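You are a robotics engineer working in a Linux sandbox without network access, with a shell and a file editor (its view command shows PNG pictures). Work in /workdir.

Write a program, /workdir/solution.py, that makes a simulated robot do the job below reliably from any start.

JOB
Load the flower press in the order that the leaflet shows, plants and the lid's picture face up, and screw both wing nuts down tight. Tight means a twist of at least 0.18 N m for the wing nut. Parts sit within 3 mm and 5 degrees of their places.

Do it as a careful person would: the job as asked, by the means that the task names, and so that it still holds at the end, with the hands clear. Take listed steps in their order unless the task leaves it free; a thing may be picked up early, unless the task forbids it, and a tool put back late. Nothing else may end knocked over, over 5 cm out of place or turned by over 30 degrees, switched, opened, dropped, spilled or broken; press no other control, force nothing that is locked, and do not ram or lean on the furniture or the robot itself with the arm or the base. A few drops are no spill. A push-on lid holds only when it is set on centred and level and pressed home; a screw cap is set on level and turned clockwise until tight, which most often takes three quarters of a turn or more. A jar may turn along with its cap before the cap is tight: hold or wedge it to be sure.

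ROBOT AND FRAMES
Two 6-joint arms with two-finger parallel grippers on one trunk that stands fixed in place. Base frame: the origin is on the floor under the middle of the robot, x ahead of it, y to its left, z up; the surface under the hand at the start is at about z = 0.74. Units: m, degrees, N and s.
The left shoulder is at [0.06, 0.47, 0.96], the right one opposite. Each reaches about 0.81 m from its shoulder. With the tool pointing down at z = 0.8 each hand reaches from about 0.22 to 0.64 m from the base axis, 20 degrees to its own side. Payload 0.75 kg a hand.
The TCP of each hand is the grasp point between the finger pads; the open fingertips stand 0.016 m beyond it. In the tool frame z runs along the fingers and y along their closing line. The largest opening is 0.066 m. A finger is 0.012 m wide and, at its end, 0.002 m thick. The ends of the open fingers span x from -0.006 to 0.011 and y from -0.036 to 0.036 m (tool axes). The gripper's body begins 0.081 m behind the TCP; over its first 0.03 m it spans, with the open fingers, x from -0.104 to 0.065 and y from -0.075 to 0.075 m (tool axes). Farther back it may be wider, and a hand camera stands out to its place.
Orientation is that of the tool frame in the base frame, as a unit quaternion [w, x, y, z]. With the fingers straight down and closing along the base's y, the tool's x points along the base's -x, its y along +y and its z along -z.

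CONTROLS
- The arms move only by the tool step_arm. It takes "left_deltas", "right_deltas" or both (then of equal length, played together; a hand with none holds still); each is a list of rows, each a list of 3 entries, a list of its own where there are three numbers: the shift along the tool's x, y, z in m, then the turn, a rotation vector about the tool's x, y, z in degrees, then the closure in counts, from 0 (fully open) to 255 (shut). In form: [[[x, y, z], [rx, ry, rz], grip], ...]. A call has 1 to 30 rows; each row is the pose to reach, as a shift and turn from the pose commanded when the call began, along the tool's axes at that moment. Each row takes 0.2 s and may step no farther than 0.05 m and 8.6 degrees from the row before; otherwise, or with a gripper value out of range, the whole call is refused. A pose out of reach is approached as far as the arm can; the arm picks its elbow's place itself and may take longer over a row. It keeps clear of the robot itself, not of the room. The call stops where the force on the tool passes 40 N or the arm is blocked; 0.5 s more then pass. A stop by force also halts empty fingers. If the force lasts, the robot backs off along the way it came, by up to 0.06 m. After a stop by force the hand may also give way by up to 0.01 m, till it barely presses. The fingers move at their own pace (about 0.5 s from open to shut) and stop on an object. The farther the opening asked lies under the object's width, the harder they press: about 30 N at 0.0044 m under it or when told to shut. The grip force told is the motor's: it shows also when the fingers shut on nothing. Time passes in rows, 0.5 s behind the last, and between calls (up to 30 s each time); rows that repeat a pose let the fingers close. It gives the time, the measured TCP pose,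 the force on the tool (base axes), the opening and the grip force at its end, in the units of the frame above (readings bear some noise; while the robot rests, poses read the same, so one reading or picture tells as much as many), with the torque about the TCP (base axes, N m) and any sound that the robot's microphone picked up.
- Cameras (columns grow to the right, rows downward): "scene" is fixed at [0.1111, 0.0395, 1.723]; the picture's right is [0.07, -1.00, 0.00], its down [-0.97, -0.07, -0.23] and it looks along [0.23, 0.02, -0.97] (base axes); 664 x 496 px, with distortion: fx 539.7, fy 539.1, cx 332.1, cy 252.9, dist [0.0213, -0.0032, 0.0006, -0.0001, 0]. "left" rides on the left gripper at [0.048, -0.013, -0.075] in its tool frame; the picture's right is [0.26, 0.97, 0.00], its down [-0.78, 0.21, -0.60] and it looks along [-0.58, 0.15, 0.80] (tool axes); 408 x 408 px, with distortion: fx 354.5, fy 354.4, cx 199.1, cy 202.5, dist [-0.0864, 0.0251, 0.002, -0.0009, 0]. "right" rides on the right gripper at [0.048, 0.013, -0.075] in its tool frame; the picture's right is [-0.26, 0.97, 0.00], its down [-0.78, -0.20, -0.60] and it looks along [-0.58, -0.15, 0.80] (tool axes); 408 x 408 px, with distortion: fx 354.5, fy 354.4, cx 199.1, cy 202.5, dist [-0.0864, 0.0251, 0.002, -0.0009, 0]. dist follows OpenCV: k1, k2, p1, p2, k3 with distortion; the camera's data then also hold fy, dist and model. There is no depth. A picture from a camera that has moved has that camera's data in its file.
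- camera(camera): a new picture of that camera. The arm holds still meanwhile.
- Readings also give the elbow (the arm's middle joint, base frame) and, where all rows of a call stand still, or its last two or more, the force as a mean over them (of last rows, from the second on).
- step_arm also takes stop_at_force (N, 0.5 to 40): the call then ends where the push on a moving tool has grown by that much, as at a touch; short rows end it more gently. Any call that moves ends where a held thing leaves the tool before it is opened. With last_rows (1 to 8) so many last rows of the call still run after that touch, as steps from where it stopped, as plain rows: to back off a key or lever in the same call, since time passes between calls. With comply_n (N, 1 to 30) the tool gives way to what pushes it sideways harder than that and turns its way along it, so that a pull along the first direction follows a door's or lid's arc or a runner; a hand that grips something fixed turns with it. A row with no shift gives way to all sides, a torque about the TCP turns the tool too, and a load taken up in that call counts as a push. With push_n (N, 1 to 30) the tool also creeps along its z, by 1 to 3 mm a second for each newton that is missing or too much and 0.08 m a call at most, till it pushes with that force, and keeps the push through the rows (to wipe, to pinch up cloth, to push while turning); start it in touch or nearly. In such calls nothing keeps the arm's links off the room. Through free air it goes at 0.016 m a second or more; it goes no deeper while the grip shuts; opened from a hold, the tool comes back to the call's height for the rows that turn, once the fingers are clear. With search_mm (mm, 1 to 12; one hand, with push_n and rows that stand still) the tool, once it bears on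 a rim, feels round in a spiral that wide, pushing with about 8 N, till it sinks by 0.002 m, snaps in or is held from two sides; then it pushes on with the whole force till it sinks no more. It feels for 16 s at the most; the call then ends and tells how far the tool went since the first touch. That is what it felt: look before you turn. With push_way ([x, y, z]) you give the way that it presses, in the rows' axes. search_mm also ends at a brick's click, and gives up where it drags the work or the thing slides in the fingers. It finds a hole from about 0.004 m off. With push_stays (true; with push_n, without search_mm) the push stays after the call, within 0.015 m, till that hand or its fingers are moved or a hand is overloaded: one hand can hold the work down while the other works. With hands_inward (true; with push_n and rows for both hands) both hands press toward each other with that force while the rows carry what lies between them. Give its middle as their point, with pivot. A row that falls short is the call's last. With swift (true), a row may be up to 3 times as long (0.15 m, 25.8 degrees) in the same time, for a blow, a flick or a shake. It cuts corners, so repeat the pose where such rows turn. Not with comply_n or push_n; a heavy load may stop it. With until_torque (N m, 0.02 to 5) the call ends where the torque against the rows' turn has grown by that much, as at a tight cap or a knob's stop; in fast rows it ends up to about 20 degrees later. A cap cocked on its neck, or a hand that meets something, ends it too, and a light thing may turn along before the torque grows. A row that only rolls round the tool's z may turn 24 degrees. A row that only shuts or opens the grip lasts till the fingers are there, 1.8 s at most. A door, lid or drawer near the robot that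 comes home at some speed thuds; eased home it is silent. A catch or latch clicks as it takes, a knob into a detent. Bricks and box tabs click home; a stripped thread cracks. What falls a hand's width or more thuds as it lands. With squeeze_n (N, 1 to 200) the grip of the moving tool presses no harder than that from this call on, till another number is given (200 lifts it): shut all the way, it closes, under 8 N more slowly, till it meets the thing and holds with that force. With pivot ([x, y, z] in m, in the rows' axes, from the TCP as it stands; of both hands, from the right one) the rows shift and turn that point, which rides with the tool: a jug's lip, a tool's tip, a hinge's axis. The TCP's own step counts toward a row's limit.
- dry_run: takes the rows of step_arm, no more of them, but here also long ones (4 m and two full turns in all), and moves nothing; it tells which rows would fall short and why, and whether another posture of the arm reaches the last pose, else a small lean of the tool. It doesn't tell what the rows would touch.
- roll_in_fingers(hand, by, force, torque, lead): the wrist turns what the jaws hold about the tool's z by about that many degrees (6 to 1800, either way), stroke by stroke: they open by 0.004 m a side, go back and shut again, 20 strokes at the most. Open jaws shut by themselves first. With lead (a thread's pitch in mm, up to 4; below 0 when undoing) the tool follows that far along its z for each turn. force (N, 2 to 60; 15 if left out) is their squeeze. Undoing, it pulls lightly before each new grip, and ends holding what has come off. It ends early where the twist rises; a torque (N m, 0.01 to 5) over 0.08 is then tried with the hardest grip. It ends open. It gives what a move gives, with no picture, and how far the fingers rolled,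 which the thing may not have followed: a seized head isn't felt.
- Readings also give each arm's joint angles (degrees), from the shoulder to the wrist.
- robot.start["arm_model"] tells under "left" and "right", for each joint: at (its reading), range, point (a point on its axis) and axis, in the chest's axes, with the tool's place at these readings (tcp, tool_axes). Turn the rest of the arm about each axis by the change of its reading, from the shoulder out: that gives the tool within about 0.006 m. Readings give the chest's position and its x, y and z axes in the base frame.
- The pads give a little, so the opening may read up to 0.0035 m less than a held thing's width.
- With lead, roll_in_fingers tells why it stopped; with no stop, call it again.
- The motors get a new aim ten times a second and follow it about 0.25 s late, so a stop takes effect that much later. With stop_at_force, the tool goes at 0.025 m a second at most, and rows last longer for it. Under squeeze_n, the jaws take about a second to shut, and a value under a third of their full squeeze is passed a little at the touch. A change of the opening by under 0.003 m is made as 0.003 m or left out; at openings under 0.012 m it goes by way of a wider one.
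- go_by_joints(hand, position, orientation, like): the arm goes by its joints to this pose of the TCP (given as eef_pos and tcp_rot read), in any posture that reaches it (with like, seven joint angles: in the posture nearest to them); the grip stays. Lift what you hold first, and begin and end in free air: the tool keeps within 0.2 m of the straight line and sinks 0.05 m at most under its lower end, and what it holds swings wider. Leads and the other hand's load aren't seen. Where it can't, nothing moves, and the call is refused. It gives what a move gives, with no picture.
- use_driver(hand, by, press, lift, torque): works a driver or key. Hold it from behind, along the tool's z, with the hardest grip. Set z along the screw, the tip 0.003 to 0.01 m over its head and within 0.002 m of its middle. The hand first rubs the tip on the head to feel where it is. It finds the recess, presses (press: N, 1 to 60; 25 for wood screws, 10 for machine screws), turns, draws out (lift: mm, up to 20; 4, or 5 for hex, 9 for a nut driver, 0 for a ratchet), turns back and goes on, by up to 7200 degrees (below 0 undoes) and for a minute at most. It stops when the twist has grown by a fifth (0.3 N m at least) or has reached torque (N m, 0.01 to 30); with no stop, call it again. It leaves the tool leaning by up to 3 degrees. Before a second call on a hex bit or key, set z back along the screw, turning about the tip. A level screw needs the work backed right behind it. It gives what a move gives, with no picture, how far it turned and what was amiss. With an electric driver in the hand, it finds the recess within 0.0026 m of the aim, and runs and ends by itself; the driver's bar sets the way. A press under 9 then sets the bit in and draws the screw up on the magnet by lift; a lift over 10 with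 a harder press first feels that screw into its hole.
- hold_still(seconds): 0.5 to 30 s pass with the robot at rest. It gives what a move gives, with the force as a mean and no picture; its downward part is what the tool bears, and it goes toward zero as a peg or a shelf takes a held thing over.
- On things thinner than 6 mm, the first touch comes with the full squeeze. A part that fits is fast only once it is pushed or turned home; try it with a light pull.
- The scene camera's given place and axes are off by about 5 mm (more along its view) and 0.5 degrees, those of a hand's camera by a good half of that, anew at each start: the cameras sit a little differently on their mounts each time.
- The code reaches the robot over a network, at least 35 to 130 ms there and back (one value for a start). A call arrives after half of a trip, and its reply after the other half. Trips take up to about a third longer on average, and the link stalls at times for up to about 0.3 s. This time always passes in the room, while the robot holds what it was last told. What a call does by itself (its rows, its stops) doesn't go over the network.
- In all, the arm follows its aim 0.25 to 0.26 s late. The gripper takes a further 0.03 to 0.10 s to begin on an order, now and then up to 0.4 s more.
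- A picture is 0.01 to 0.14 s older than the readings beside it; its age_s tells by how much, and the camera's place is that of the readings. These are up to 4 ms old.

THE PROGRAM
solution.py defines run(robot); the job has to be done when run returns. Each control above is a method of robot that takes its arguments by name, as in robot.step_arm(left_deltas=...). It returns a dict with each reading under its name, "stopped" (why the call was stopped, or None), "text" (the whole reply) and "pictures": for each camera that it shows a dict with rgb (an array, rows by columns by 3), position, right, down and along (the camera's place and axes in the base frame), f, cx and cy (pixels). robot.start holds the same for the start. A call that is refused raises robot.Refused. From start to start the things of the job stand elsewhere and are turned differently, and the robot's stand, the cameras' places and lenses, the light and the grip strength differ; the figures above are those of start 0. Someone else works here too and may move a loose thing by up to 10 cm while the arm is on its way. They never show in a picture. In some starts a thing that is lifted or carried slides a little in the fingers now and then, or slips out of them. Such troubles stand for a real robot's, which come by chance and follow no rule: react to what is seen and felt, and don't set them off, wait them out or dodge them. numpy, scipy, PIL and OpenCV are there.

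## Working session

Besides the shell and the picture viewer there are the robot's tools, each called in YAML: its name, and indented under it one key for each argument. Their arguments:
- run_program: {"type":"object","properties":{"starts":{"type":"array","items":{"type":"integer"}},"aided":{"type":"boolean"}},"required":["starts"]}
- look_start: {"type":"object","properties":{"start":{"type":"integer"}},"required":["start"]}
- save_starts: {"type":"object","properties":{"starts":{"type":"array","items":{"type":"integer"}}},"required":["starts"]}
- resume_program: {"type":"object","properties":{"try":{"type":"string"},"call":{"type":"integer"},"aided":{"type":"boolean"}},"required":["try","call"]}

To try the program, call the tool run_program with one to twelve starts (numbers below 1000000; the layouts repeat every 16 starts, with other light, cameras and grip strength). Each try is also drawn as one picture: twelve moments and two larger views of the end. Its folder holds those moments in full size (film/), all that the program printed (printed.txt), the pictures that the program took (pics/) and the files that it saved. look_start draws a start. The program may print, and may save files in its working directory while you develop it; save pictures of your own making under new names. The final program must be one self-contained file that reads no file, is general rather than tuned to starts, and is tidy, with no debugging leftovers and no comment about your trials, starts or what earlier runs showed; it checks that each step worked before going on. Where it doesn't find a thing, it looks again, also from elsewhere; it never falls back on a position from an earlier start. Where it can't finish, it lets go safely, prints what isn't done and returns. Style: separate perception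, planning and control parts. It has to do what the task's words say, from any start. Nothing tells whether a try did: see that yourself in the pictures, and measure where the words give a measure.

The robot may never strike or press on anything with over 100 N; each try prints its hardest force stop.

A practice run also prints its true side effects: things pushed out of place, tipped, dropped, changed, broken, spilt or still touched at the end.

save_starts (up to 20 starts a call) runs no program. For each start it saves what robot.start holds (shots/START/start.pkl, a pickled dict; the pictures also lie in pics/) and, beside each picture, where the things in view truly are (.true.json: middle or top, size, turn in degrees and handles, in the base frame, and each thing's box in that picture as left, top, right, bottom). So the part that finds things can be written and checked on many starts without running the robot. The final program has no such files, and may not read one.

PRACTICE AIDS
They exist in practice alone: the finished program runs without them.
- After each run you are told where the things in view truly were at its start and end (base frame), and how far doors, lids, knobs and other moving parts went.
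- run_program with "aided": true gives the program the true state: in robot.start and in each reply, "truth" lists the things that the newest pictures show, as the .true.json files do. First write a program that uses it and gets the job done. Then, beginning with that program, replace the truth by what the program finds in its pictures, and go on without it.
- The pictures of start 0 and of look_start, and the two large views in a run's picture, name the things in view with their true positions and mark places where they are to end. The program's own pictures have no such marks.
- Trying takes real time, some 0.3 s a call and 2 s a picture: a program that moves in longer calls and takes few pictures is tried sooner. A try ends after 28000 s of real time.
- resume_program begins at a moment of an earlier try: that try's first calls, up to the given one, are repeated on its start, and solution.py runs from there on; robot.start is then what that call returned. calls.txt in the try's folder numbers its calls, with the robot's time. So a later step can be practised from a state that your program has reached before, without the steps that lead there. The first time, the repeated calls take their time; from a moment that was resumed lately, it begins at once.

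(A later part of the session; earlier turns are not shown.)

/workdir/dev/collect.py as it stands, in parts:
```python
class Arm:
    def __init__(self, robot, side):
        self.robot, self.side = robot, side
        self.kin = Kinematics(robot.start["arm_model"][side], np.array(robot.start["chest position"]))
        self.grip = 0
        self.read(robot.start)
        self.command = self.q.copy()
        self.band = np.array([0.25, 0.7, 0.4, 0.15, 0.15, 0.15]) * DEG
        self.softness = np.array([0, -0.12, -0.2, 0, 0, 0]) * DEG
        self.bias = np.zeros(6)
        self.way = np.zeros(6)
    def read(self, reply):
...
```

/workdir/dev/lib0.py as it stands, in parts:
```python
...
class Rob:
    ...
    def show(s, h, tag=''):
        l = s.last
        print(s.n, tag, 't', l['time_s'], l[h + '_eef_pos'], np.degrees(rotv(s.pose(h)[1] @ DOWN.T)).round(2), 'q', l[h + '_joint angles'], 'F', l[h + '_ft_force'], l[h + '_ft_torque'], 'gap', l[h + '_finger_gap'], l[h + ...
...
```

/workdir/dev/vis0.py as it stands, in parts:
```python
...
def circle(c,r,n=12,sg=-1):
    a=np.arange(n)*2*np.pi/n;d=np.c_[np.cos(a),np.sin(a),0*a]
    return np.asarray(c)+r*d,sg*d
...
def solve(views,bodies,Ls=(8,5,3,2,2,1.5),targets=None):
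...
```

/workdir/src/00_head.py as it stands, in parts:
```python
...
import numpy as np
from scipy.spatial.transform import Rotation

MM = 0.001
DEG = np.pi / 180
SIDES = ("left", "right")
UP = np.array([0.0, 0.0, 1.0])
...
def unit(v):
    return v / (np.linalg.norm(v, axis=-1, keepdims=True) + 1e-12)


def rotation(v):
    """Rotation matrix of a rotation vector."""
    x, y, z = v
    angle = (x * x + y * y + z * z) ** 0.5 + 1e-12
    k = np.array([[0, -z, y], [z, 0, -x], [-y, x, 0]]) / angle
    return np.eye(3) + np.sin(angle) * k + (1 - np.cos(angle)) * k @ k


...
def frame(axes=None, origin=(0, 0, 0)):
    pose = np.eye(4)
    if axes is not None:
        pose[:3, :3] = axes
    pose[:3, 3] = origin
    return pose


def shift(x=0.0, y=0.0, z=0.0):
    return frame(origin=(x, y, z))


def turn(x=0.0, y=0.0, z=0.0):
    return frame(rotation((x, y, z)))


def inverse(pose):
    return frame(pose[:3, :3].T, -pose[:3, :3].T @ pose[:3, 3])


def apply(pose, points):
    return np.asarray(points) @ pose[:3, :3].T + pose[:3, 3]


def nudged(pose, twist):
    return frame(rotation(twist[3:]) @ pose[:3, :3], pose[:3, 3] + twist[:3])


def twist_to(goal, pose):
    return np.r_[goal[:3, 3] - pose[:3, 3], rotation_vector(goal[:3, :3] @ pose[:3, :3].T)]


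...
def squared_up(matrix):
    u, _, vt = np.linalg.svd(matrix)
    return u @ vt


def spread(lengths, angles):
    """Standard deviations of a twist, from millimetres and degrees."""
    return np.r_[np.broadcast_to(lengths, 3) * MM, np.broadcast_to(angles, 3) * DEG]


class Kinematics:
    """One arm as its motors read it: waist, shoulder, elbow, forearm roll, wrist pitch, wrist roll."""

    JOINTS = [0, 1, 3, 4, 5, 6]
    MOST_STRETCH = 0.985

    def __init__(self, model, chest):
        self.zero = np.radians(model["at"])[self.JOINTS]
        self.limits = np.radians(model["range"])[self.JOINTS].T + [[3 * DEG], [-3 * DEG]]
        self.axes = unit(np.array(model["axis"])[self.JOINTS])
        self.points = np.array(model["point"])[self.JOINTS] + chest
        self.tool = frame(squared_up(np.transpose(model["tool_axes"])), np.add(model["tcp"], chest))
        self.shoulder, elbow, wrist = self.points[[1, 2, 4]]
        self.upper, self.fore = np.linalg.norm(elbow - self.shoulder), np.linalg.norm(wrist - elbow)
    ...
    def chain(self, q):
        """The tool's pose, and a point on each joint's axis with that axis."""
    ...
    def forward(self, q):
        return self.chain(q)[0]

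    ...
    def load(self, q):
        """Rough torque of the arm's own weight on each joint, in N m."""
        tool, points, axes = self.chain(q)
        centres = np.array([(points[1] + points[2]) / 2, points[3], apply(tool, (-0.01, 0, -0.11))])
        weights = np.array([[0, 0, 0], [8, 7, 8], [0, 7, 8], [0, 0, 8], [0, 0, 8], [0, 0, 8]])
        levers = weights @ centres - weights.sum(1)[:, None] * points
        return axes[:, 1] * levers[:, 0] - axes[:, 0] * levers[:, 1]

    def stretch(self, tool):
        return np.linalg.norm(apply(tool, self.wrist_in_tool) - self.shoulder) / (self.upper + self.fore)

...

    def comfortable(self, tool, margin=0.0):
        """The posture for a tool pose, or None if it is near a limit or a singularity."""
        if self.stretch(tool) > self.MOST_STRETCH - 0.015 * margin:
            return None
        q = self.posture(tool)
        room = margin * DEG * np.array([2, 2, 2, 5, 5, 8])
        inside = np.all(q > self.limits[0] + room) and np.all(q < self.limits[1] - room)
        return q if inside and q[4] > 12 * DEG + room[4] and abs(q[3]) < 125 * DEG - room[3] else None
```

View /workdir/view/m.png

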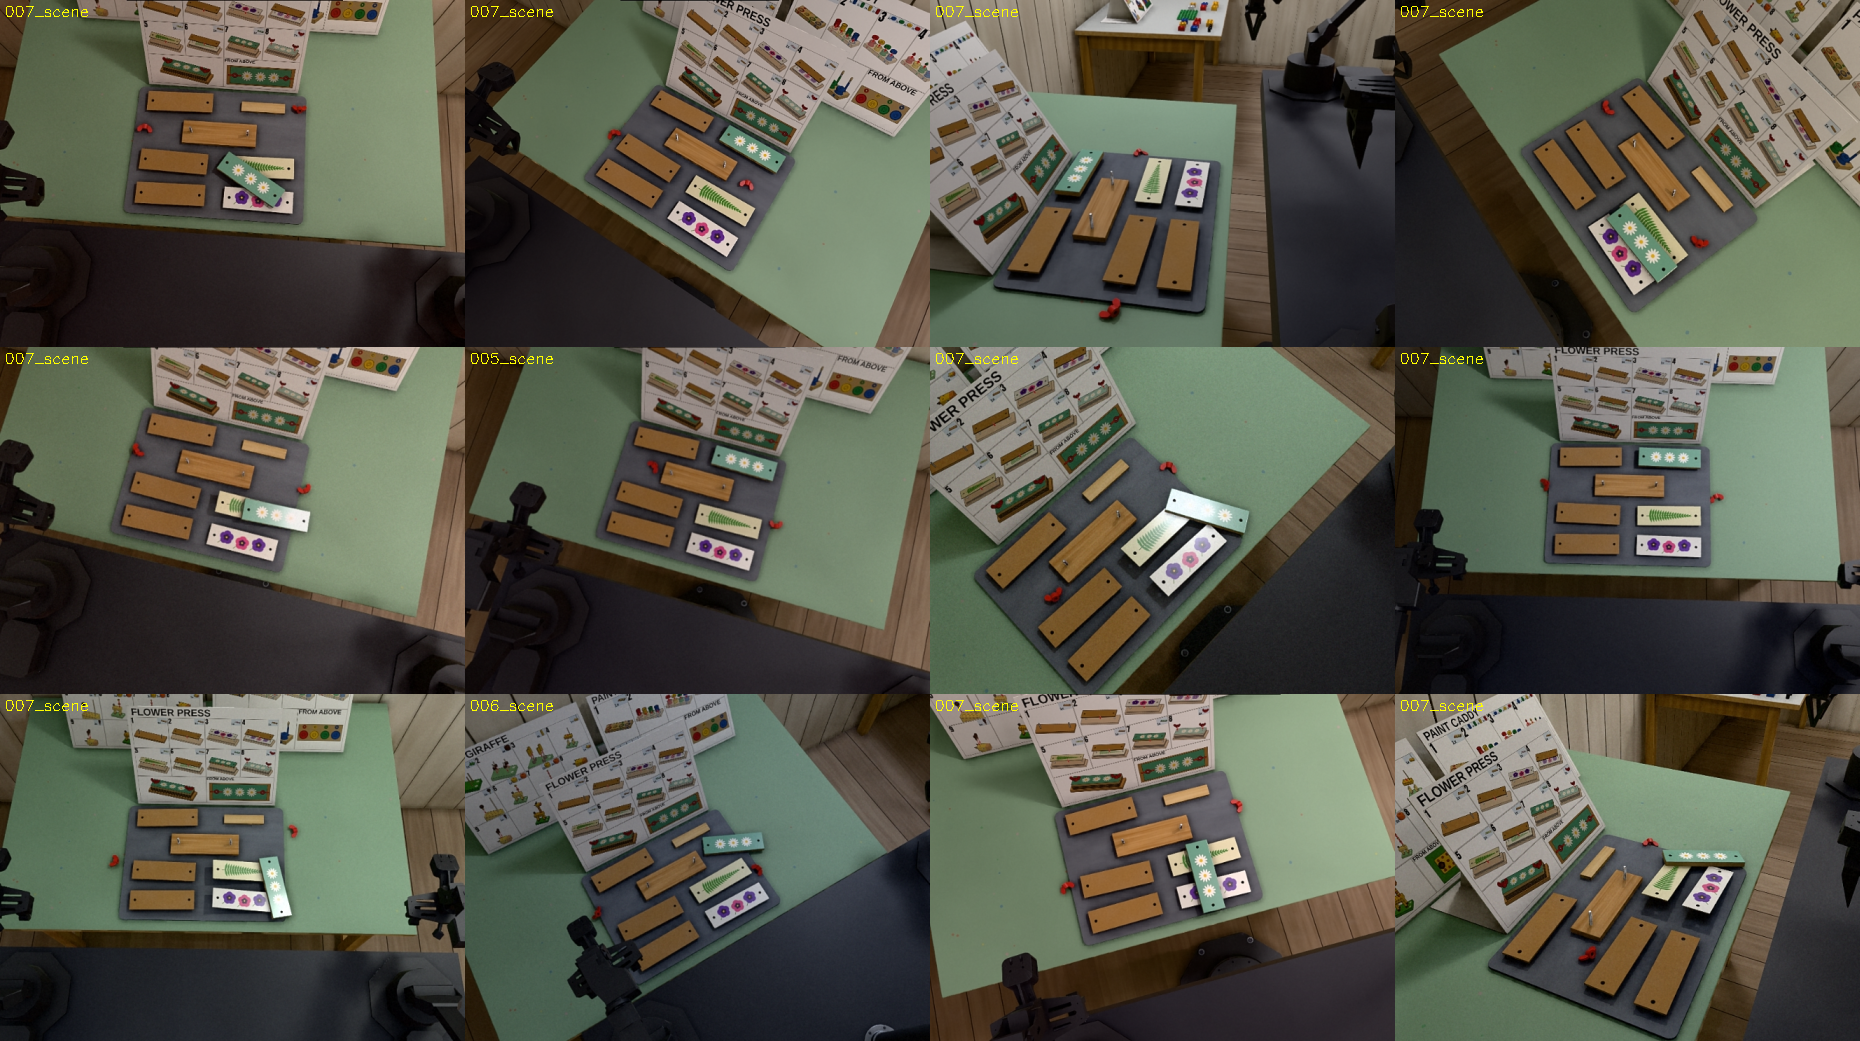

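```bash
cd /workdir/src && sed -i 's/^from scipy.spatial.transform import Rotation/from scipy.spatial import ConvexHull\nfrom scipy.spatial.transform import Rotation/' 00_head.py && cat > 10_shapes.py <<'E'


# ======================================================================================================
# Shapes of the things and of the robot
# ======================================================================================================

TABLE_Z = 0.740
BOARD_Z = 0.746
REST_Z = 0.755
BASE_Z = 0.758
BOLT_Z = 0.792
HOLES = np.array([[-0.075, 0, 0], [0.075, 0, 0]])
HOLE_RADIUS = 0.0035
PLATE_LENGTH, PLATE_WIDTH = 0.180, 0.056
OPEN_GAP = 0.0661
FINGERTIP = np.array([0.0038, 0, 0.016])


class Solid:
    """A convex body, given by its corners."""

    def __init__(self, corners):
        self.corners = np.array(corners, float)
        faces = np.unique(ConvexHull(self.corners).equations.round(5), axis=0)
        self.normals, self.offsets = faces[:, :3], faces[:, 3]

    def distance(self, points):
        return (points @ self.normals.T + self.offsets).max(-1)

    def hides(self, eye, points, margin):
        rate = (points - eye) @ self.normals.T
        meets = (margin - self.normals @ eye - self.offsets) / np.where(rate == 0, 1e-12, rate)
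        enters, leaves = np.where(rate < 0, meets, 0).max(1), np.where(rate >= 0, meets, 1).min(1)
        return enters < leaves


def box(x, y, z):
    return Solid(list(itertools.product(x, y, z)))


def ring(radius, count, z=0.0):
    angles = np.arange(count) * 2 * np.pi / count
    return np.c_[radius * np.cos(angles), radius * np.sin(angles), np.full(count, z)]


def between(start, end, fractions):
    return np.asarray(start) + np.outer(fractions, np.subtract(end, start))


class Slab:
    """A flat oblong. Its origin is the middle of its top face, with x along its length."""

    def __init__(self, length, width, thickness, holes=False, corner=0.003, side_share=0.0):
        self.length, self.width, self.thickness, self.side_share = length, width, thickness, side_share
        self.solids = [box((-length / 2, length / 2), (-width / 2, width / 2), (-thickness, 0))]
        points, normals = [], []
        for normal, out, run in zip(ring(1, 4), [length / 2, width / 2] * 2, [width / 2, length / 2] * 2):
            steps = np.linspace(corner - run, run - corner, int(2 * run / max(0.004, corner / 2)))
            points.append(out * normal + np.outer(steps, np.cross(UP, normal)))
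            normals.append(np.tile(normal, (len(steps), 1)))
        for hole in HOLES if holes else ():
            points.append(hole + ring(HOLE_RADIUS, 12))
            normals.append(-ring(1, 12))
        self.edge = np.concatenate([np.full(len(p), i) for i, p in enumerate(points)])
        self.points, self.normals = np.vstack(points), np.vstack(normals)
        self.border = (self.points - min(0.004, width / 8) * self.normals)[self.edge < 4]

    def outline(self, eye, reach):
        """Points, tangents and edge numbers of the top face, with the face on the tangents' left.

        A side face that looks like the top moves the edge that is seen down by side_share of it. Holes are
        left out while the search for edges reaches farther (reach, as an angle) than their radius.
        """
        points = self.points.copy()
        points[((eye - points) * self.normals).sum(1) > 0, 2] -= self.side_share * self.thickness
        keep = (self.edge < 4) | (reach * np.linalg.norm(eye - points, axis=1) < 0.8 * HOLE_RADIUS)
        return points[keep], np.cross(UP, self.normals[keep]), self.edge[keep]

    @staticmethod
    def contrast(profiles, inside):
        """Edge strength: how fast the colour leaves that of the face, the first departure counting most."""
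        away = np.linalg.norm(profiles - inside, axis=2)
        change = np.linalg.norm(profiles[:, 2:] - profiles[:, :-2], axis=2)
        before = np.pad(away, ((0, 0), (3, 0)), "edge")[:, :change.shape[1]]
        return change, (away[:, 2:] > away[:, :-2]) / (1 + (before / (20 + 0.2 * np.linalg.norm(inside))) ** 2)


class Fingers:
    """The edges of the open fingers that a hand's own camera sees, in the tool frame."""

    # x, distance outside the pad and z of: the tip's two ends, the far edge's end, the outer edge's ends (mm)
    NEARER = [(9.5, 0, 19.0), (-3.6, 0, 19.7), (-7.2, 0, -25), (15.7, 10.8, -15), (7.86, 2, 16)]
    FARTHER = [(9.5, 0, 15.4), (-1.39, 0, 15.42), (-9.8, 0, -25), (15.7, 10.14, -15), (8.11, 2, 16)]

    def __init__(self, side, gap):
        points, tangents = [], []
        for sign in (-1, 1):
            corners = np.array(self.NEARER if (sign < 0) == (side == "left") else self.FARTHER) * MM
            a, b, c, d, e = (corners + [0, gap / 2, 0]) * [1, sign, 1]
            for start, end, fractions in ((a, b, np.linspace(0.25, 0.75, 8)), (b, c, np.linspace(0.06, 0.9, 16)),
                                          (d, e, np.linspace(0.2, 0.85, 14))):
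                points.append(between(start, end, fractions))
                tangents.append(np.tile(sign * unit(end - start), (len(fractions), 1)))
        self.edge = np.concatenate([np.full(len(p), i) for i, p in enumerate(points)])
        self.points, self.tangents = np.vstack(points), np.vstack(tangents)
        self.border, self.solids = self.points, []

    def outline(self, eye, reach):
        return self.points, self.tangents, self.edge

    @staticmethod
    def contrast(profiles, inside):
        """Edge strength: the first rise from black."""
        level = profiles.max(2)
        return level[:, 2:] - level[:, :-2], 15 / (15 + np.maximum.accumulate(level, 1)[:, :-2])


BOARD = Slab(0.470, 0.360, BOARD_Z - TABLE_Z, corner=0.02, side_share=1.0)
BASE = Slab(0.200, 0.064, BASE_Z - BOARD_Z)
REST = Slab(0.110, 0.024, REST_Z - BOARD_Z)
PLATES = {"card": Slab(PLATE_LENGTH, PLATE_WIDTH, 0.004, holes=True),
          "pansy": Slab(PLATE_LENGTH, PLATE_WIDTH, 0.002, holes=True, side_share=0.35),
          "fern": Slab(PLATE_LENGTH, PLATE_WIDTH, 0.002, holes=True, side_share=0.35),
          "lid": Slab(PLATE_LENGTH, PLATE_WIDTH, 0.012, holes=True)}
LEAFLET_ORDER = ("card", "pansy", "card", "fern", "card", "lid")

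# The kit, in the frame of the base's top face: x along the base, y toward the leaflet
BOARD_PLACE = shift(0, -0.050, BOARD_Z - BASE_Z)
REST_PLACES = [shift(x, y, REST_Z - BASE_Z) for x in (-0.115, 0.115) for y in (-0.175, -0.087, 0.085)]
BOLTS = [Solid(hole + np.r_[ring(0.0025, 6), ring(0.0025, 6, BOLT_Z - BASE_Z)]) for hole in HOLES]
LEAFLET = Solid([(x, y, z + TABLE_Z - BASE_Z) for x in (-0.21, 0.21)
                 for y, z in ((0.1385, 0), (0.332, 0.265), (0.40, 0))])

# The gripper, in the tool frame; the y of a finger counts from its pad
FINGER = Solid([(x, y, z) for xs, back, z in (((-0.002, 0.0095), 0.002, 0.016), ((-0.019, 0.027), 0.027, -0.081))
                for x in xs for y in (0, back)])
PALM = [box((-0.030, 0.030), (-0.075, 0.075), (-0.111, -0.081)), box((-0.104, 0), (-0.025, 0.025), (-0.13, -0.081)),
        box((0.03, 0.07), (-0.035, 0.035), (-0.115, -0.068)), box((-0.05, 0.05), (-0.04, 0.04), (-0.23, -0.11))]
LINK = box((-0.055, 0.055), (-0.05, 0.05), (-0.03, 0.33))
CAMERA_MOUNTS = {"left": frame(rotation((-0.54367, -0.4187, 1.26389)), (0.0483, -0.0126, -0.0748)),
                 "right": frame(rotation((-0.44817, -0.58213, 1.75979)), (0.0481, 0.0127, -0.0749))}


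def gripper_parts(tool, gap):
    """The solids of a gripper, each with its pose."""
    finger = shift(y=gap / 2)
    return [(FINGER, tool @ finger), (FINGER, tool @ np.diag([1, -1, 1, 1]) @ finger)] + [(s, tool) for s in PALM]


def link_parts(kinematics, q):
    """The solids of the upper arm and the forearm, each with its pose."""
    _, points, axes = kinematics.chain(q)
    parts = []
    for start, end in (points[[1, 2]], points[[2, 4]]):
        along = unit(end - start)
        parts.append((LINK, frame(np.c_[np.cross(axes[1], along), axes[1], along], start)))
    return parts


def hidden(parts, eye, points, margin=MM):
    """Which points the parts hide from an eye."""
    behind = np.zeros(len(points), bool)
    for solid, pose in parts:
        back = inverse(pose)
        behind |= solid.hides(apply(back, eye), apply(back, points), margin)
    return behind


def clearance(parts, points):
    """How near the points come to the parts; less than zero inside them."""
    return min((solid.distance(apply(inverse(pose), points)).min() for solid, pose in parts), default=1.0)
E
cat > 20_belief.py <<'E'


# ======================================================================================================
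# Perception I: what is believed about cameras, hands and things, and how pictures correct it
# ======================================================================================================

class Belief:
    """Everything that is uncertain, as one Gaussian. Its owners keep the index of their own part."""

    def __init__(self):
        self.mean, self.covariance = np.zeros(0), np.zeros((0, 0))

    def add(self, deviations):
        count = len(deviations)
        self.mean = np.pad(self.mean, (0, count))
        self.covariance = np.pad(self.covariance, (0, count))
        index = np.arange(len(self.mean) - count, len(self.mean))
        self.loosen(index, deviations)
        return index

    def loosen(self, index, deviations, keep=1.0):
        """Keep a share of what is known of a part, and add new doubt."""
        self.mean[index] *= keep
        self.covariance[index] *= keep
        self.covariance[:, index] *= keep
        self.covariance[index, index] += np.square(deviations)

    def sensitivity(self, items):
        """How the poses of the items move with the state: six rows for each."""
        matrix = np.zeros((6 * len(items), len(self.mean)))
        for row, item in enumerate(items):
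            pose = item.pose()
            for i in item.index():
                self.mean[i] += 1e-6
                moved = item.pose()
                self.mean[i] -= 1e-6
                spin = moved[:3, :3] @ pose[:3, :3].T
                matrix[6 * row:6 * row + 6, i] = np.r_[moved[:3, 3] - pose[:3, 3], spin[[2, 0, 1], [1, 2, 0]]] / 1e-6
        return matrix

    def doubt(self, item):
        """Covariance of an item's pose."""
        matrix = self.sensitivity([item])
        return matrix @ self.covariance @ matrix.T


class Hand:
    """Where a tool truly is for what the motors read: offsets of joints and stand, and give under load."""

    STRAY = spread(0.5, 0.12)

    def __init__(self, belief, kinematics, q):
        self.belief, self.kinematics, self.q, self.gap = belief, kinematics, q, OPEN_GAP
        self.offsets = belief.add(np.array([0.9, 0.9, 0.9, 2.8, 2.8, 2.8]) * DEG)
        self.give = belief.add(np.array([0, 0.15, 0.2, 0.6, 0.6, 0]) * DEG)
        self.stand = belief.add(spread(12, (0.3, 0.3, 0.05)))
        self.stray = belief.add(self.STRAY)

    def index(self):
        return np.r_[self.offsets, self.give, self.stand, self.stray]

    def moved_to(self, q, gap):
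        """Take new readings. What the model cannot explain is forgotten as the posture changes."""
        keep = np.exp(-np.linalg.norm(q - self.q) / (40 * DEG) - 0.02)
        self.belief.loosen(self.stray, self.STRAY * np.sqrt(1 - keep ** 2), keep)
        self.q, self.gap = q, gap

    def true_joints(self, q):
        state = self.belief.mean
        return q + state[self.offsets] + state[self.give] * self.kinematics.load(q)

    def true_stand(self):
        shoulder = frame(origin=self.kinematics.shoulder)
        return nudged(shoulder, self.belief.mean[self.stand]) @ inverse(shoulder)

    def pose(self, q=None):
        tool = self.kinematics.forward(self.true_joints(self.q if q is None else q))
        return nudged(self.true_stand() @ tool, self.belief.mean[self.stray])

    def posture(self, tool, margin=0.0):
        """The readings at which the tool truly has this pose, or None where the arm cannot work."""
        state = self.belief.mean
        goal = inverse(self.true_stand()) @ nudged(tool, -state[self.stray])
        if self.kinematics.stretch(goal) > 0.998:
            return None
        true = self.kinematics.posture(goal)
        q = true - state[self.offsets] - state[self.give] * self.kinematics.load(true)
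        return q if self.kinematics.comfortable(q, margin) else None

    def parts(self, q=None):
        q = self.q if q is None else q
        links = [(solid, self.true_stand() @ pose) for solid, pose in link_parts(self.kinematics, self.true_joints(q))]
        return gripper_parts(self.pose(q), self.gap) + links


class Thing:
    """A camera or a body. Its pose is an uncertain twist of an anchor, in the room or in a hand."""

    def __init__(self, belief, anchor, deviations=None, holder=None, shape=None, kind=None):
        self.belief, self.anchor, self.holder, self.shape, self.kind = belief, anchor, holder, shape, kind
        self.own = belief.add([] if deviations is None else deviations)

    def index(self):
        return np.r_[self.own, self.holder.index()] if self.holder else self.own

    def local(self):
        return nudged(self.anchor, self.belief.mean[self.own]) if len(self.own) else self.anchor

    def pose(self):
        return self.holder.pose() @ self.local() if self.holder else self.local()

    def put(self, pose, deviations, holder=None):
        """Start afresh from a pose in the room; the deviations are along the holder's axes."""
        self.holder, self.anchor = holder, inverse(holder.pose()) @ pose if holder else pose
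        self.belief.loosen(self.own, deviations, keep=0.0)

    def loosen(self, deviations):
        self.belief.loosen(self.own, deviations)

    def parts(self):
        pose = self.pose()
        return [(solid, pose) for solid in self.shape.solids]


class View:
    """A picture, with the lens model and the camera that took it."""

    def __init__(self, picture, camera):
        self.camera = camera
        self.image = np.asarray(picture["rgb"], np.float32)
        self.focal = np.array([picture["f"], picture.get("fy", picture["f"])])
        self.centre = np.array([picture["cx"], picture["cy"]])
        self.distortion = np.array(picture.get("dist", np.zeros(5)), float)
        self.size = np.array(self.image.shape[1::-1])

    def pixels(self, points):
        """Where points in the camera's own frame are seen."""
        depth = np.maximum(points[..., 2], 1e-3)
        x, y = np.clip(points[..., 0] / depth, -1.2, 1.2), np.clip(points[..., 1] / depth, -1.2, 1.2)
        k1, k2, p1, p2, k3 = self.distortion.tolist()
        r2 = x * x + y * y
        gain = 1 + r2 * (k1 + r2 * (k2 + r2 * k3))
        return np.stack([x * gain + 2 * p1 * x * y + p2 * (r2 + 2 * x * x),
                         y * gain + 2 * p2 * x * y + p1 * (r2 + 2 * y * y)], -1) * self.focal + self.centre

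    def project(self, points):
        return self.pixels(apply(inverse(self.camera.pose()), points))

    def on_level(self, pixels, z):
        """The points at height z that these pixels show."""
        lens = np.array([[self.focal[0], 0, self.centre[0]], [0, self.focal[1], self.centre[1]], [0, 0, 1]])
        flat = cv2.undistortPoints(np.reshape(pixels, (-1, 1, 2)).astype(float), lens, self.distortion)[:, 0]
        pose = self.camera.pose()
        rays = np.c_[flat, np.ones(len(flat))] @ pose[:3, :3].T
        return pose[:3, 3] + rays * ((z - pose[2, 3]) / np.minimum(rays[:, 2], -1e-3))[:, None]

    def shows(self, pixels, border=2):
        return np.all((pixels > border) & (pixels < self.size - 1 - border), -1)

    def sample(self, pixels, image=None):
        grid = pixels.astype(np.float32).reshape(len(pixels), -1, 2)
        image = self.image if image is None else image
        values = cv2.remap(image, grid, None, cv2.INTER_LINEAR, borderMode=cv2.BORDER_REPLICATE)
        return values.reshape(pixels.shape[:-1] + image.shape[2:])


def picture_pose(picture):
    axes = np.column_stack([picture["right"], picture["down"], picture["along"]])
    return frame(squared_up(axes), picture["position"])


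class Edges:
    """The outline of one thing in one view: where it is expected, and where it is found within reach (pixels)."""

    def __init__(self, view, thing, screens, reach):
        self.view, self.thing, self.reach = view, thing, reach
        camera, pose = view.camera.pose(), thing.pose()
        to_camera = inverse(camera) @ pose
        points, tangents, edge = thing.shape.outline(inverse(to_camera)[:3, 3], reach / view.focal[0])
        pixels = view.pixels(apply(to_camera, points))
        seen = view.shows(pixels, 4) & (apply(to_camera, points)[:, 2] > 0.02)
        if seen.any():
            seen[seen] = ~hidden(screens, camera[:3, 3], apply(pose, points[seen]))
        along = unit(view.pixels(apply(to_camera, points + 1e-4 * tangents)) - pixels)[seen]
        self.points, self.edge, self.pixels = points[seen], edge[seen], pixels[seen]
        self.normals = np.c_[-along[:, 1], along[:, 0]]
        self.found = np.zeros(len(self.points), bool)
        if seen.any() and reach > 0:
            border = thing.shape.border[np.linalg.norm(thing.shape.border - self.points[:, None], axis=2).argmin(1)]
            self._search(along, np.median(view.sample(view.pixels(apply(to_camera, border))), 0))

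    def _search(self, along, inside):
        steps = np.arange(-self.reach - 2, self.reach + 2.01, 0.5)
        lines = self.pixels[:, None] + steps[:, None] * self.normals[:, None]
        profiles = sum(self.view.sample(lines + side * along[:, None]) for side in (-0.8, 0, 0.8)) / 3
        strength, liking = self.thing.shape.contrast(profiles, inside)
        steps = steps[1:-1]
        peaks = (strength > np.roll(strength, 1, 1)) & (strength >= np.roll(strength, -1, 1)) & (strength > 5)
        score = strength * liking * peaks * (np.abs(steps) <= self.reach) * np.exp(-0.7 * (steps / self.reach) ** 2)
        rows, best = np.arange(len(score)), np.clip(score.argmax(1), 1, len(steps) - 2)
        before, top, after = (strength[rows, best + i] for i in (-1, 0, 1))
        offset = steps[best] + np.clip(0.25 * (before - after) / np.minimum(before - 2 * top + after, -1e-6), -.5, .5)
        self.found = score[rows, best] > 1
        self.pixels = self.pixels + offset[:, None] * self.normals

    def misses(self, camera, pose):
        expected = self.view.pixels(apply(inverse(camera) @ pose, self.points))
        return ((self.pixels - expected) * self.normals).sum(1)

    def support(self, within=1.0):
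        """How many points of the outline lie on an edge of the picture, and how many should."""
        close = np.abs(self.misses(self.view.camera.pose(), self.thing.pose())) < within
        return int((close & self.found).sum()), len(self.points)

    def equations(self, camera, pose):
        """Normal equations for the twists of the camera and the thing.

        Blur may move a whole edge or swell a whole outline, so many points of it do not count as independent.
        """
        points = apply(pose, self.points)
        local = apply(inverse(camera), points)
        slope = self.normals * self.view.focal / local[:, 2:]
        slope = np.c_[slope, -(slope * local[:, :2]).sum(1) / local[:, 2]] @ camera[:3, :3].T
        miss = self.misses(camera, pose)
        weight = self.found / (1 + (miss / max(0.5, self.reach / 3)) ** 2) ** 2 / max(0.4, self.reach / 3) ** 2
        shared = np.c_[0.15 * (self.edge[:, None] == np.unique(self.edge)), np.full(len(miss), 0.3)]
        rows = np.c_[-slope, -np.cross(points - camera[:3, 3], slope), slope, np.cross(points - pose[:3, 3], slope), miss]
        weighted = shared * weight[:, None]
        coupling = weighted.T @ rows
        normal = rows.T @ (rows * weight[:, None])
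        normal -= coupling.T @ np.linalg.solve(np.eye(shared.shape[1]) + shared.T @ weighted, coupling)
        return normal[:12, :12], normal[:12, 12]


class Fit:
    """Moves the belief until the outlines of some things lie on a picture's edges. To be kept or undone."""

    def __init__(self, view, things, screens, reaches=(8, 5, 3, 2, 1.5), guess=None):
        self.belief = belief = view.camera.belief
        self.items, self.start = [view.camera] + things, belief.mean.copy()
        sensitivity = belief.sensitivity(self.items)
        self.gain = belief.covariance @ sensitivity.T
        self.doubt = sensitivity @ self.gain
        self.pull = np.zeros(len(self.doubt))
        if guess is not None:
            self.pull[:6] = np.linalg.solve(self.doubt[:6, :6], twist_to(guess, view.camera.pose()))
            belief.mean = self.start + self.gain @ self.pull
        for reach in reaches:
            parts = screens()
            self.edges = [Edges(view, thing, [part for owner, part in parts if owner is not thing], reach)
                          for thing in things]
            for _ in range(3):
                self._improve()
        self.support = {edges.thing: edges.support() for edges in self.edges}

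    def _improve(self):
        size = len(self.pull)
        self.information, gradient = np.zeros((size, size)), np.zeros(size)
        camera = self.items[0].pose()
        for i, edges in enumerate(self.edges, 1):
            if edges.found.any():
                index = np.r_[0:6, 6 * i:6 * i + 6]
                normal, slope = edges.equations(camera, edges.thing.pose())
                self.information[np.ix_(index, index)] += normal
                gradient[index] += slope
        self.system = np.eye(size) + self.information @ self.doubt
        self.pull = np.linalg.solve(self.system, gradient + self.information @ self.doubt @ self.pull)
        self.belief.mean = self.start + self.gain @ self.pull

    def share(self, things=None):
        """The share of the visible outlines that was found, and the number of points found."""
        counts = [self.support[thing] for thing in (self.support if things is None else things)]
        found, expected = np.sum(counts, 0) if counts else (0, 0)
        return found / max(expected, 1), found

    def keep(self):
        change = self.gain @ np.linalg.solve(self.system, self.information) @ self.gain.T
        self.belief.covariance -= (change + change.T) / 2

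    def undo(self):
        self.belief.mean = self.start


def anneal(score, poses, factor, stages, rng, population=1500):
    """Random search for the best of some poses, ever finer.

    score(poses, blur) rates a stack of poses; factor turns unit noise into twists; each stage gives the blur,
    how many poses survive it, and how widely their offspring scatter.
    """
    for blur, survivors, scatter in stages:
        rating = score(poses, blur)
        order = np.argsort(-rating)[:survivors]
        best, best_rating = poses[order[0]], rating[order[0]]
        poses = scattered(np.repeat(poses[order], population // survivors, 0), factor * scatter, rng)
        poses[0] = best
    return best, best_rating


def scattered(poses, factor, rng):
    twists = rng.normal(size=(len(poses), 6)) @ factor.T
    poses = poses.copy()
    poses[:, :3, :3] = Rotation.from_rotvec(twists[:, 3:]).as_matrix() @ poses[:, :3, :3]
    poses[:, :3, 3] += twists[:, :3]
    return poses


def edge_field(view, blur):
    """For each pixel the direction of its colour edge, as a double-angle vector of at most unit length."""
    smooth = cv2.GaussianBlur(np.sqrt(view.image), (0, 0), 0.8)
    dx, dy = (cv2.Sobel(smooth, cv2.CV_32F, *order) / 8 for order in ((1, 0), (0, 1)))
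    xx, yy, xy = (dx * dx).sum(2), (dy * dy).sum(2), (dx * dy).sum(2)
    field = np.dstack([xx - yy, 2 * xy]) / (xx + yy + 0.15)[..., None]
    return cv2.GaussianBlur(field, (0, 0), blur) * np.float32(np.hypot(1, blur / 1.5))


def edge_agreement(view, field, pixels, along):
    """How well outline points with these directions agree with an edge field, from 0 to 1 each."""
    x, y = np.moveaxis(unit(along), -1, 0)
    values = view.sample(pixels, field)
    return np.clip(values[..., 0] * (y * y - x * x) - values[..., 1] * 2 * x * y, 0, 1) * view.shows(pixels)


def search_camera(view, things, rng):
    """The camera pose, within what is believed of it, at which the things' outlines best fit the picture."""
    camera, doubt = view.camera.pose(), view.camera.belief.doubt(view.camera)
    factor = np.linalg.cholesky(doubt + np.diag(spread(0.3, 0.1) ** 2))
    points, tangents = [], []
    for thing in things:
        pose, rim = thing.pose(), np.flatnonzero(thing.shape.edge < 4)[::3]
        points.append(apply(pose, thing.shape.points[rim]))
        tangents.append(np.cross(UP, thing.shape.normals[rim]) @ pose[:3, :3].T)
    points, tangents = np.vstack(points), np.vstack(tangents)
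    near = view.shows(view.project(points), -40)
    if near.sum() < 10:
        return camera
    points, along = points[near], (view.project(points + 1e-4 * tangents) - view.project(points))[near]

    def score(poses, blur):
        pixels = view.pixels((points - poses[:, None, :3, 3]) @ poses[:, :3, :3])
        twists = np.c_[poses[:, :3, 3] - camera[:3, 3],
                       Rotation.from_matrix(poses[:, :3, :3] @ camera[:3, :3].T).as_rotvec()]
        surprise = np.square(np.linalg.solve(factor, twists.T)).sum(0)
        return edge_agreement(view, edge_field(view, blur), pixels, along).sum(1) - 0.15 * surprise

    stages = ((8, 60, 0.3), (5, 30, 0.12), (3, 15, 0.05), (1.5, 5, 0.025), (1.5, 1, 0))
    return anneal(score, scattered(np.tile(camera, (4000, 1, 1)), 1.2 * factor, rng), factor, stages, rng)[0]
E
python3 - <<'E'
s=open('00_head.py').read()
i=s.index('    def comfortable(self, tool')
s=s[:i]+'''    def comfortable(self, q, margin=0.0):
        """Whether a posture keeps clear of the joints' limits, of full stretch and of a straight wrist."""
        room = margin * DEG * np.array([2, 2, 5, 5, 5, 8])
        inside = np.all(q > self.limits[0] + room) and np.all(q < self.limits[1] - room)
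        bent = q[2] - self.big_zero[2] > 16 * DEG + room[2] and q[4] > 12 * DEG + room[4]
        return bool(inside and bent and abs(q[3]) < 125 * DEG - room[3])
'''
s=s.replace("    MOST_STRETCH = 0.985\n","")
open('00_head.py','w').write(s)
E
cat > /workdir/dev/env.py <<'E'
import glob,pickle,sys,time,os
import numpy as np
for f in sorted(glob.glob('/workdir/src/*.py')): exec(compile(open(f).read(),f,'exec'))
np.set_printoptions(precision=2,suppress=True,linewidth=220)
KIND={'corrugated card':'card','pansy blotter':'pansy','fern blotter':'fern','flower press lid':'lid'}
def things_of(t): return t['things'] if isinstance(t,dict) else t
def data(s): return pickle.load(open(glob.glob(f'/workdir/runs/011_start{s}/data.pkl')[0],'rb'))
STARTS=[0,1,2,4,5,6,8,9,13,14,15,40]
def draw(view,fit=None,sc=2,box=None):
    im=cv2.resize((255*(view.image[:,:,::-1]/255)**.75).astype(np.uint8),None,fx=sc,fy=sc,interpolation=cv2.INTER_CUBIC)
    for e in (fit.edges if fit else []):
        if not len(e.points): continue
        u=view.project(apply(e.thing.pose(),e.points));ok=e.found&(abs(e.misses(view.camera.pose(),e.thing.pose()))<1)
        for q,o in zip(u,ok): cv2.circle(im,tuple(np.round(((q+.5)*sc-.5)*16).astype(int)),14,(255,255,0) if o else (255,0,255),-1,cv2.LINE_AA,4)
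    return im
def sheet(ims,cols,out='/workdir/view/m.png'):
    H=max(i.shape[0] for i in ims);W=max(i.shape[1] for i in ims);M=np.zeros(((len(ims)+cols-1)//cols*H,cols*W,3),np.uint8)
    for k,i in enumerate(ims): M[k//cols*H:k//cols*H+i.shape[0],k%cols*W:k%cols*W+i.shape[1]]=i
    cv2.imwrite(out,M)
def md(t): return t/spread(1,1)
E
cat > /workdir/dev/p1.py <<'E'
from env import *
def process(s,show=None):
    st,L=data(s);B=Belief();rng=np.random.default_rng(0)
    th=things_of(L[0]['truth']);b=[t for t in th if t['name']=='flower press base'][0]
    F=shift(*b['centre'][:2],BASE_Z)@turn(z=-np.pi/2)
    T=[Thing(B,F,shape=BASE,kind='base'),Thing(B,F@BOARD_PLACE,shape=BOARD,kind='board')]+[Thing(B,F@p,shape=REST,kind='rest') for p in REST_PLACES]
    for t in th:
        if t['name'] in KIND:
            k=KIND[t['name']];P=shift(*t['centre'][:2],t['centre'][2]+PLATES[k].thickness/2)@turn(z=t['yaw']*DEG)
            T.append(Thing(B,P,spread((1,1,.3),(.2,.2,1)) if t['tilt']==0 else spread(2,8),shape=PLATES[k],kind=k));T[-1].tilt=t['tilt']
    H={};C={'scene':Thing(B,picture_pose(L[0]['pic']),spread(8,.6))}
    for h in SIDES:
        kin=Kinematics(st['arm_model'][h],np.array(st['chest position']));H[h]=Hand(B,kin,L[0]['q'][h])
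        C[h]=Thing(B,CAMERA_MOUNTS[h],spread((2.2,1.6,4),.3));v=View(st['pictures'][h],C[h])
        f=Fit(v,[Thing(B,np.eye(4),shape=Fingers(h,st[h+'_finger_gap']))],lambda:[],(25,15,8,4,3,2,2));f.keep();C[h].holder=H[h]
        print(s,h,'fingers',f.share(),md(B.mean[C[h].own]),md(np.sqrt(np.diag(B.covariance))[C[h].own]))
    scr=lambda:[(t,p) for t in T if t.kind!='board' for p in t.parts()]+[(None,p) for h in H.values() for p in h.parts()]
    ims=[];V=[]
    for l in L:
        for h in SIDES: H[h].moved_to(l['q'][h],l['gap'][h])
        v=View(l['pic'],C[l['cam']]);t0=time.time();use=[t for t in T if getattr(t,'tilt',0)==0]
        if l['tag']=='park': continue
        before=v.camera.pose();sd=md(np.sqrt(np.diag(B.doubt(v.camera))))
        g=search_camera(v,[t for t in use if t.kind!='rest'],rng) if sd[3:].max()>.5 else None
        f=Fit(v,use,scr,guess=g);sh=f.share()
        r=np.concatenate([e.misses(v.camera.pose(),e.thing.pose())[e.found] for e in f.edges if len(e.points)]+[[0]])
        print('  ',l['cam'],l['tag'],'%.2f %d'%sh,'res %.2f'%np.median(abs(r)),'moved',md(twist_to(v.camera.pose(),before)),'sd',sd,'%.1fs'%(time.time()-t0))
        if show: ims.append(draw(v,f,show))
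        if sh[0]>.4: f.keep()
        else: f.undo()
        V.append((l,v.camera.pose(),sh,[(t.kind,t.pose()) for t in T]))
    for h in SIDES: print('   ',h,B.mean[H[h].offsets]/DEG,B.mean[H[h].give]/DEG,md(B.mean[H[h].stand]),md(B.mean[C[h].own]))
    pickle.dump(V,open(f'/tmp/V{s}.pkl','wb'))
    return ims
if __name__=='__main__':
    for s in sys.argv[1:]: ims=process(int(s),1.2)
    sheet(ims[1:13],4)
E
cd /workdir/dev; python3 p1.py 0
```

```text
0 left fingers (np.float64(0.9868421052631579), np.int64(75)) [ 0.38  0.64 -2.1   0.04  0.1  -0.09] [0.24 0.28 0.33 0.13 0.18 0.1 ]
0 right fingers (np.float64(1.0), np.int64(76)) [ 4.38 -0.15 -1.68 -0.2   0.6  -0.1 ] [0.25 0.34 0.34 0.14 0.19 0.12]
   scene scene 0.92 970 res 0.19 moved [-3.01 -0.9   3.1   0.35  0.04 -0.03] sd [8.  8.  8.  0.6 0.6 0.6] 0.8s
   left over 0.00 0 res 0.00 moved [0. 0. 0. 0. 0. 0.] sd [14.28 14.33 14.38  3.06  3.01  2.96] 0.5s
   left observe 0.00 0 res 0.00 moved [ 0.  0.  0. -0.  0.  0.] sd [14.68 14.71 14.96  2.83  3.05  3.18] 0.4s
   left hover 0.00 0 res 0.00 moved [0. 0. 0. 0. 0. 0.] sd [14.83 14.52 15.25  2.79  2.96  3.3 ] 0.5s
   left hover 0.00 0 res 0.00 moved [0. 0. 0. 0. 0. 0.] sd [14.97 14.53 15.18  2.67  2.89  3.46] 0.5s
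   left nut 0.00 0 res 0.00 moved [0. 0. 0. 0. 0. 0.] sd [14.63 14.73 14.74  2.38  3.17  3.41] 0.3s
   left nut 0.00 0 res 0.00 moved [ 0.  0.  0. -0. -0. -0.] sd [14.98 14.56 15.3   2.25  3.27  3.43] 0.4s
   left nut 0.00 0 res 0.00 moved [0. 0. 0. 0. 0. 0.] sd [14.85 14.59 14.65  2.38  2.98  3.57] 0.2s
   left nut 0.00 0 res 0.00 moved [0. 0. 0. 0. 0. 0.] sd [15.02 14.68 16.43  2.39  3.23  3.39] 0.4s
   left nut 0.00 0 res 0.00 moved [ 0.  0.  0.  0. -0.  0.] sd [15.22 13.92 14.13  1.98  3.14  3.65] 0.3s
   right over 0.00 0 res 0.00 moved [ 0.  0.  0. -0.  0.  0.] sd [15.14 14.37 17.69  3.29  2.92  2.96] 0.6s
   right observe 0.00 0 res 0.00 moved [0. 0. 0. 0. 0. 0.] sd [15.42 14.85 19.04  3.3   2.99  2.93] 0.5s
   right hover 0.00 0 res 0.00 moved [ 0.  0.  0. -0.  0. -0.] sd [15.38 14.56 19.46  3.26  3.    2.99] 0.6s
   right hover 0.00 0 res 0.00 moved [ 0.  0.  0. -0.  0.  0.] sd [15.52 14.77 19.43  3.23  2.95  3.06] 0.6s
   right nut 0.00 0 res 0.00 moved [0. 0. 0. 0. 0. 0.] sd [14.75 15.35 19.39  3.01  3.21  3.03] 0.2s
   right nut 0.00 0 res 0.00 moved [ 0.  0.  0.  0.  0. -0.] sd [14.85 15.56 19.82  2.94  3.29  3.02] 0.3s
   right nut 0.00 0 res 0.00 moved [ 0.  0.  0.  0.  0. -0.] sd [15.11 15.6  19.76  3.07  3.05  3.12] 0.1s
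   right nut 0.00 0 res 0.00 moved [0. 0. 0. 0. 0. 0.] sd [15.31 15.3  17.88  2.69  3.25  3.22] 0.2s
    left [0. 0. 0. 0. 0. 0.] [0. 0. 0. 0. 0. 0.] [0. 0. 0. 0. 0. 0.] [ 0.38  0.64 -2.1   0.04  0.1  -0.09]
    right [0. 0. 0. 0. 0. 0.] [0. 0. 0. 0. 0. 0.] [0. 0. 0. 0. 0. 0.] [ 4.38 -0.15 -1.68 -0.2   0.6  -0.1 ]
```

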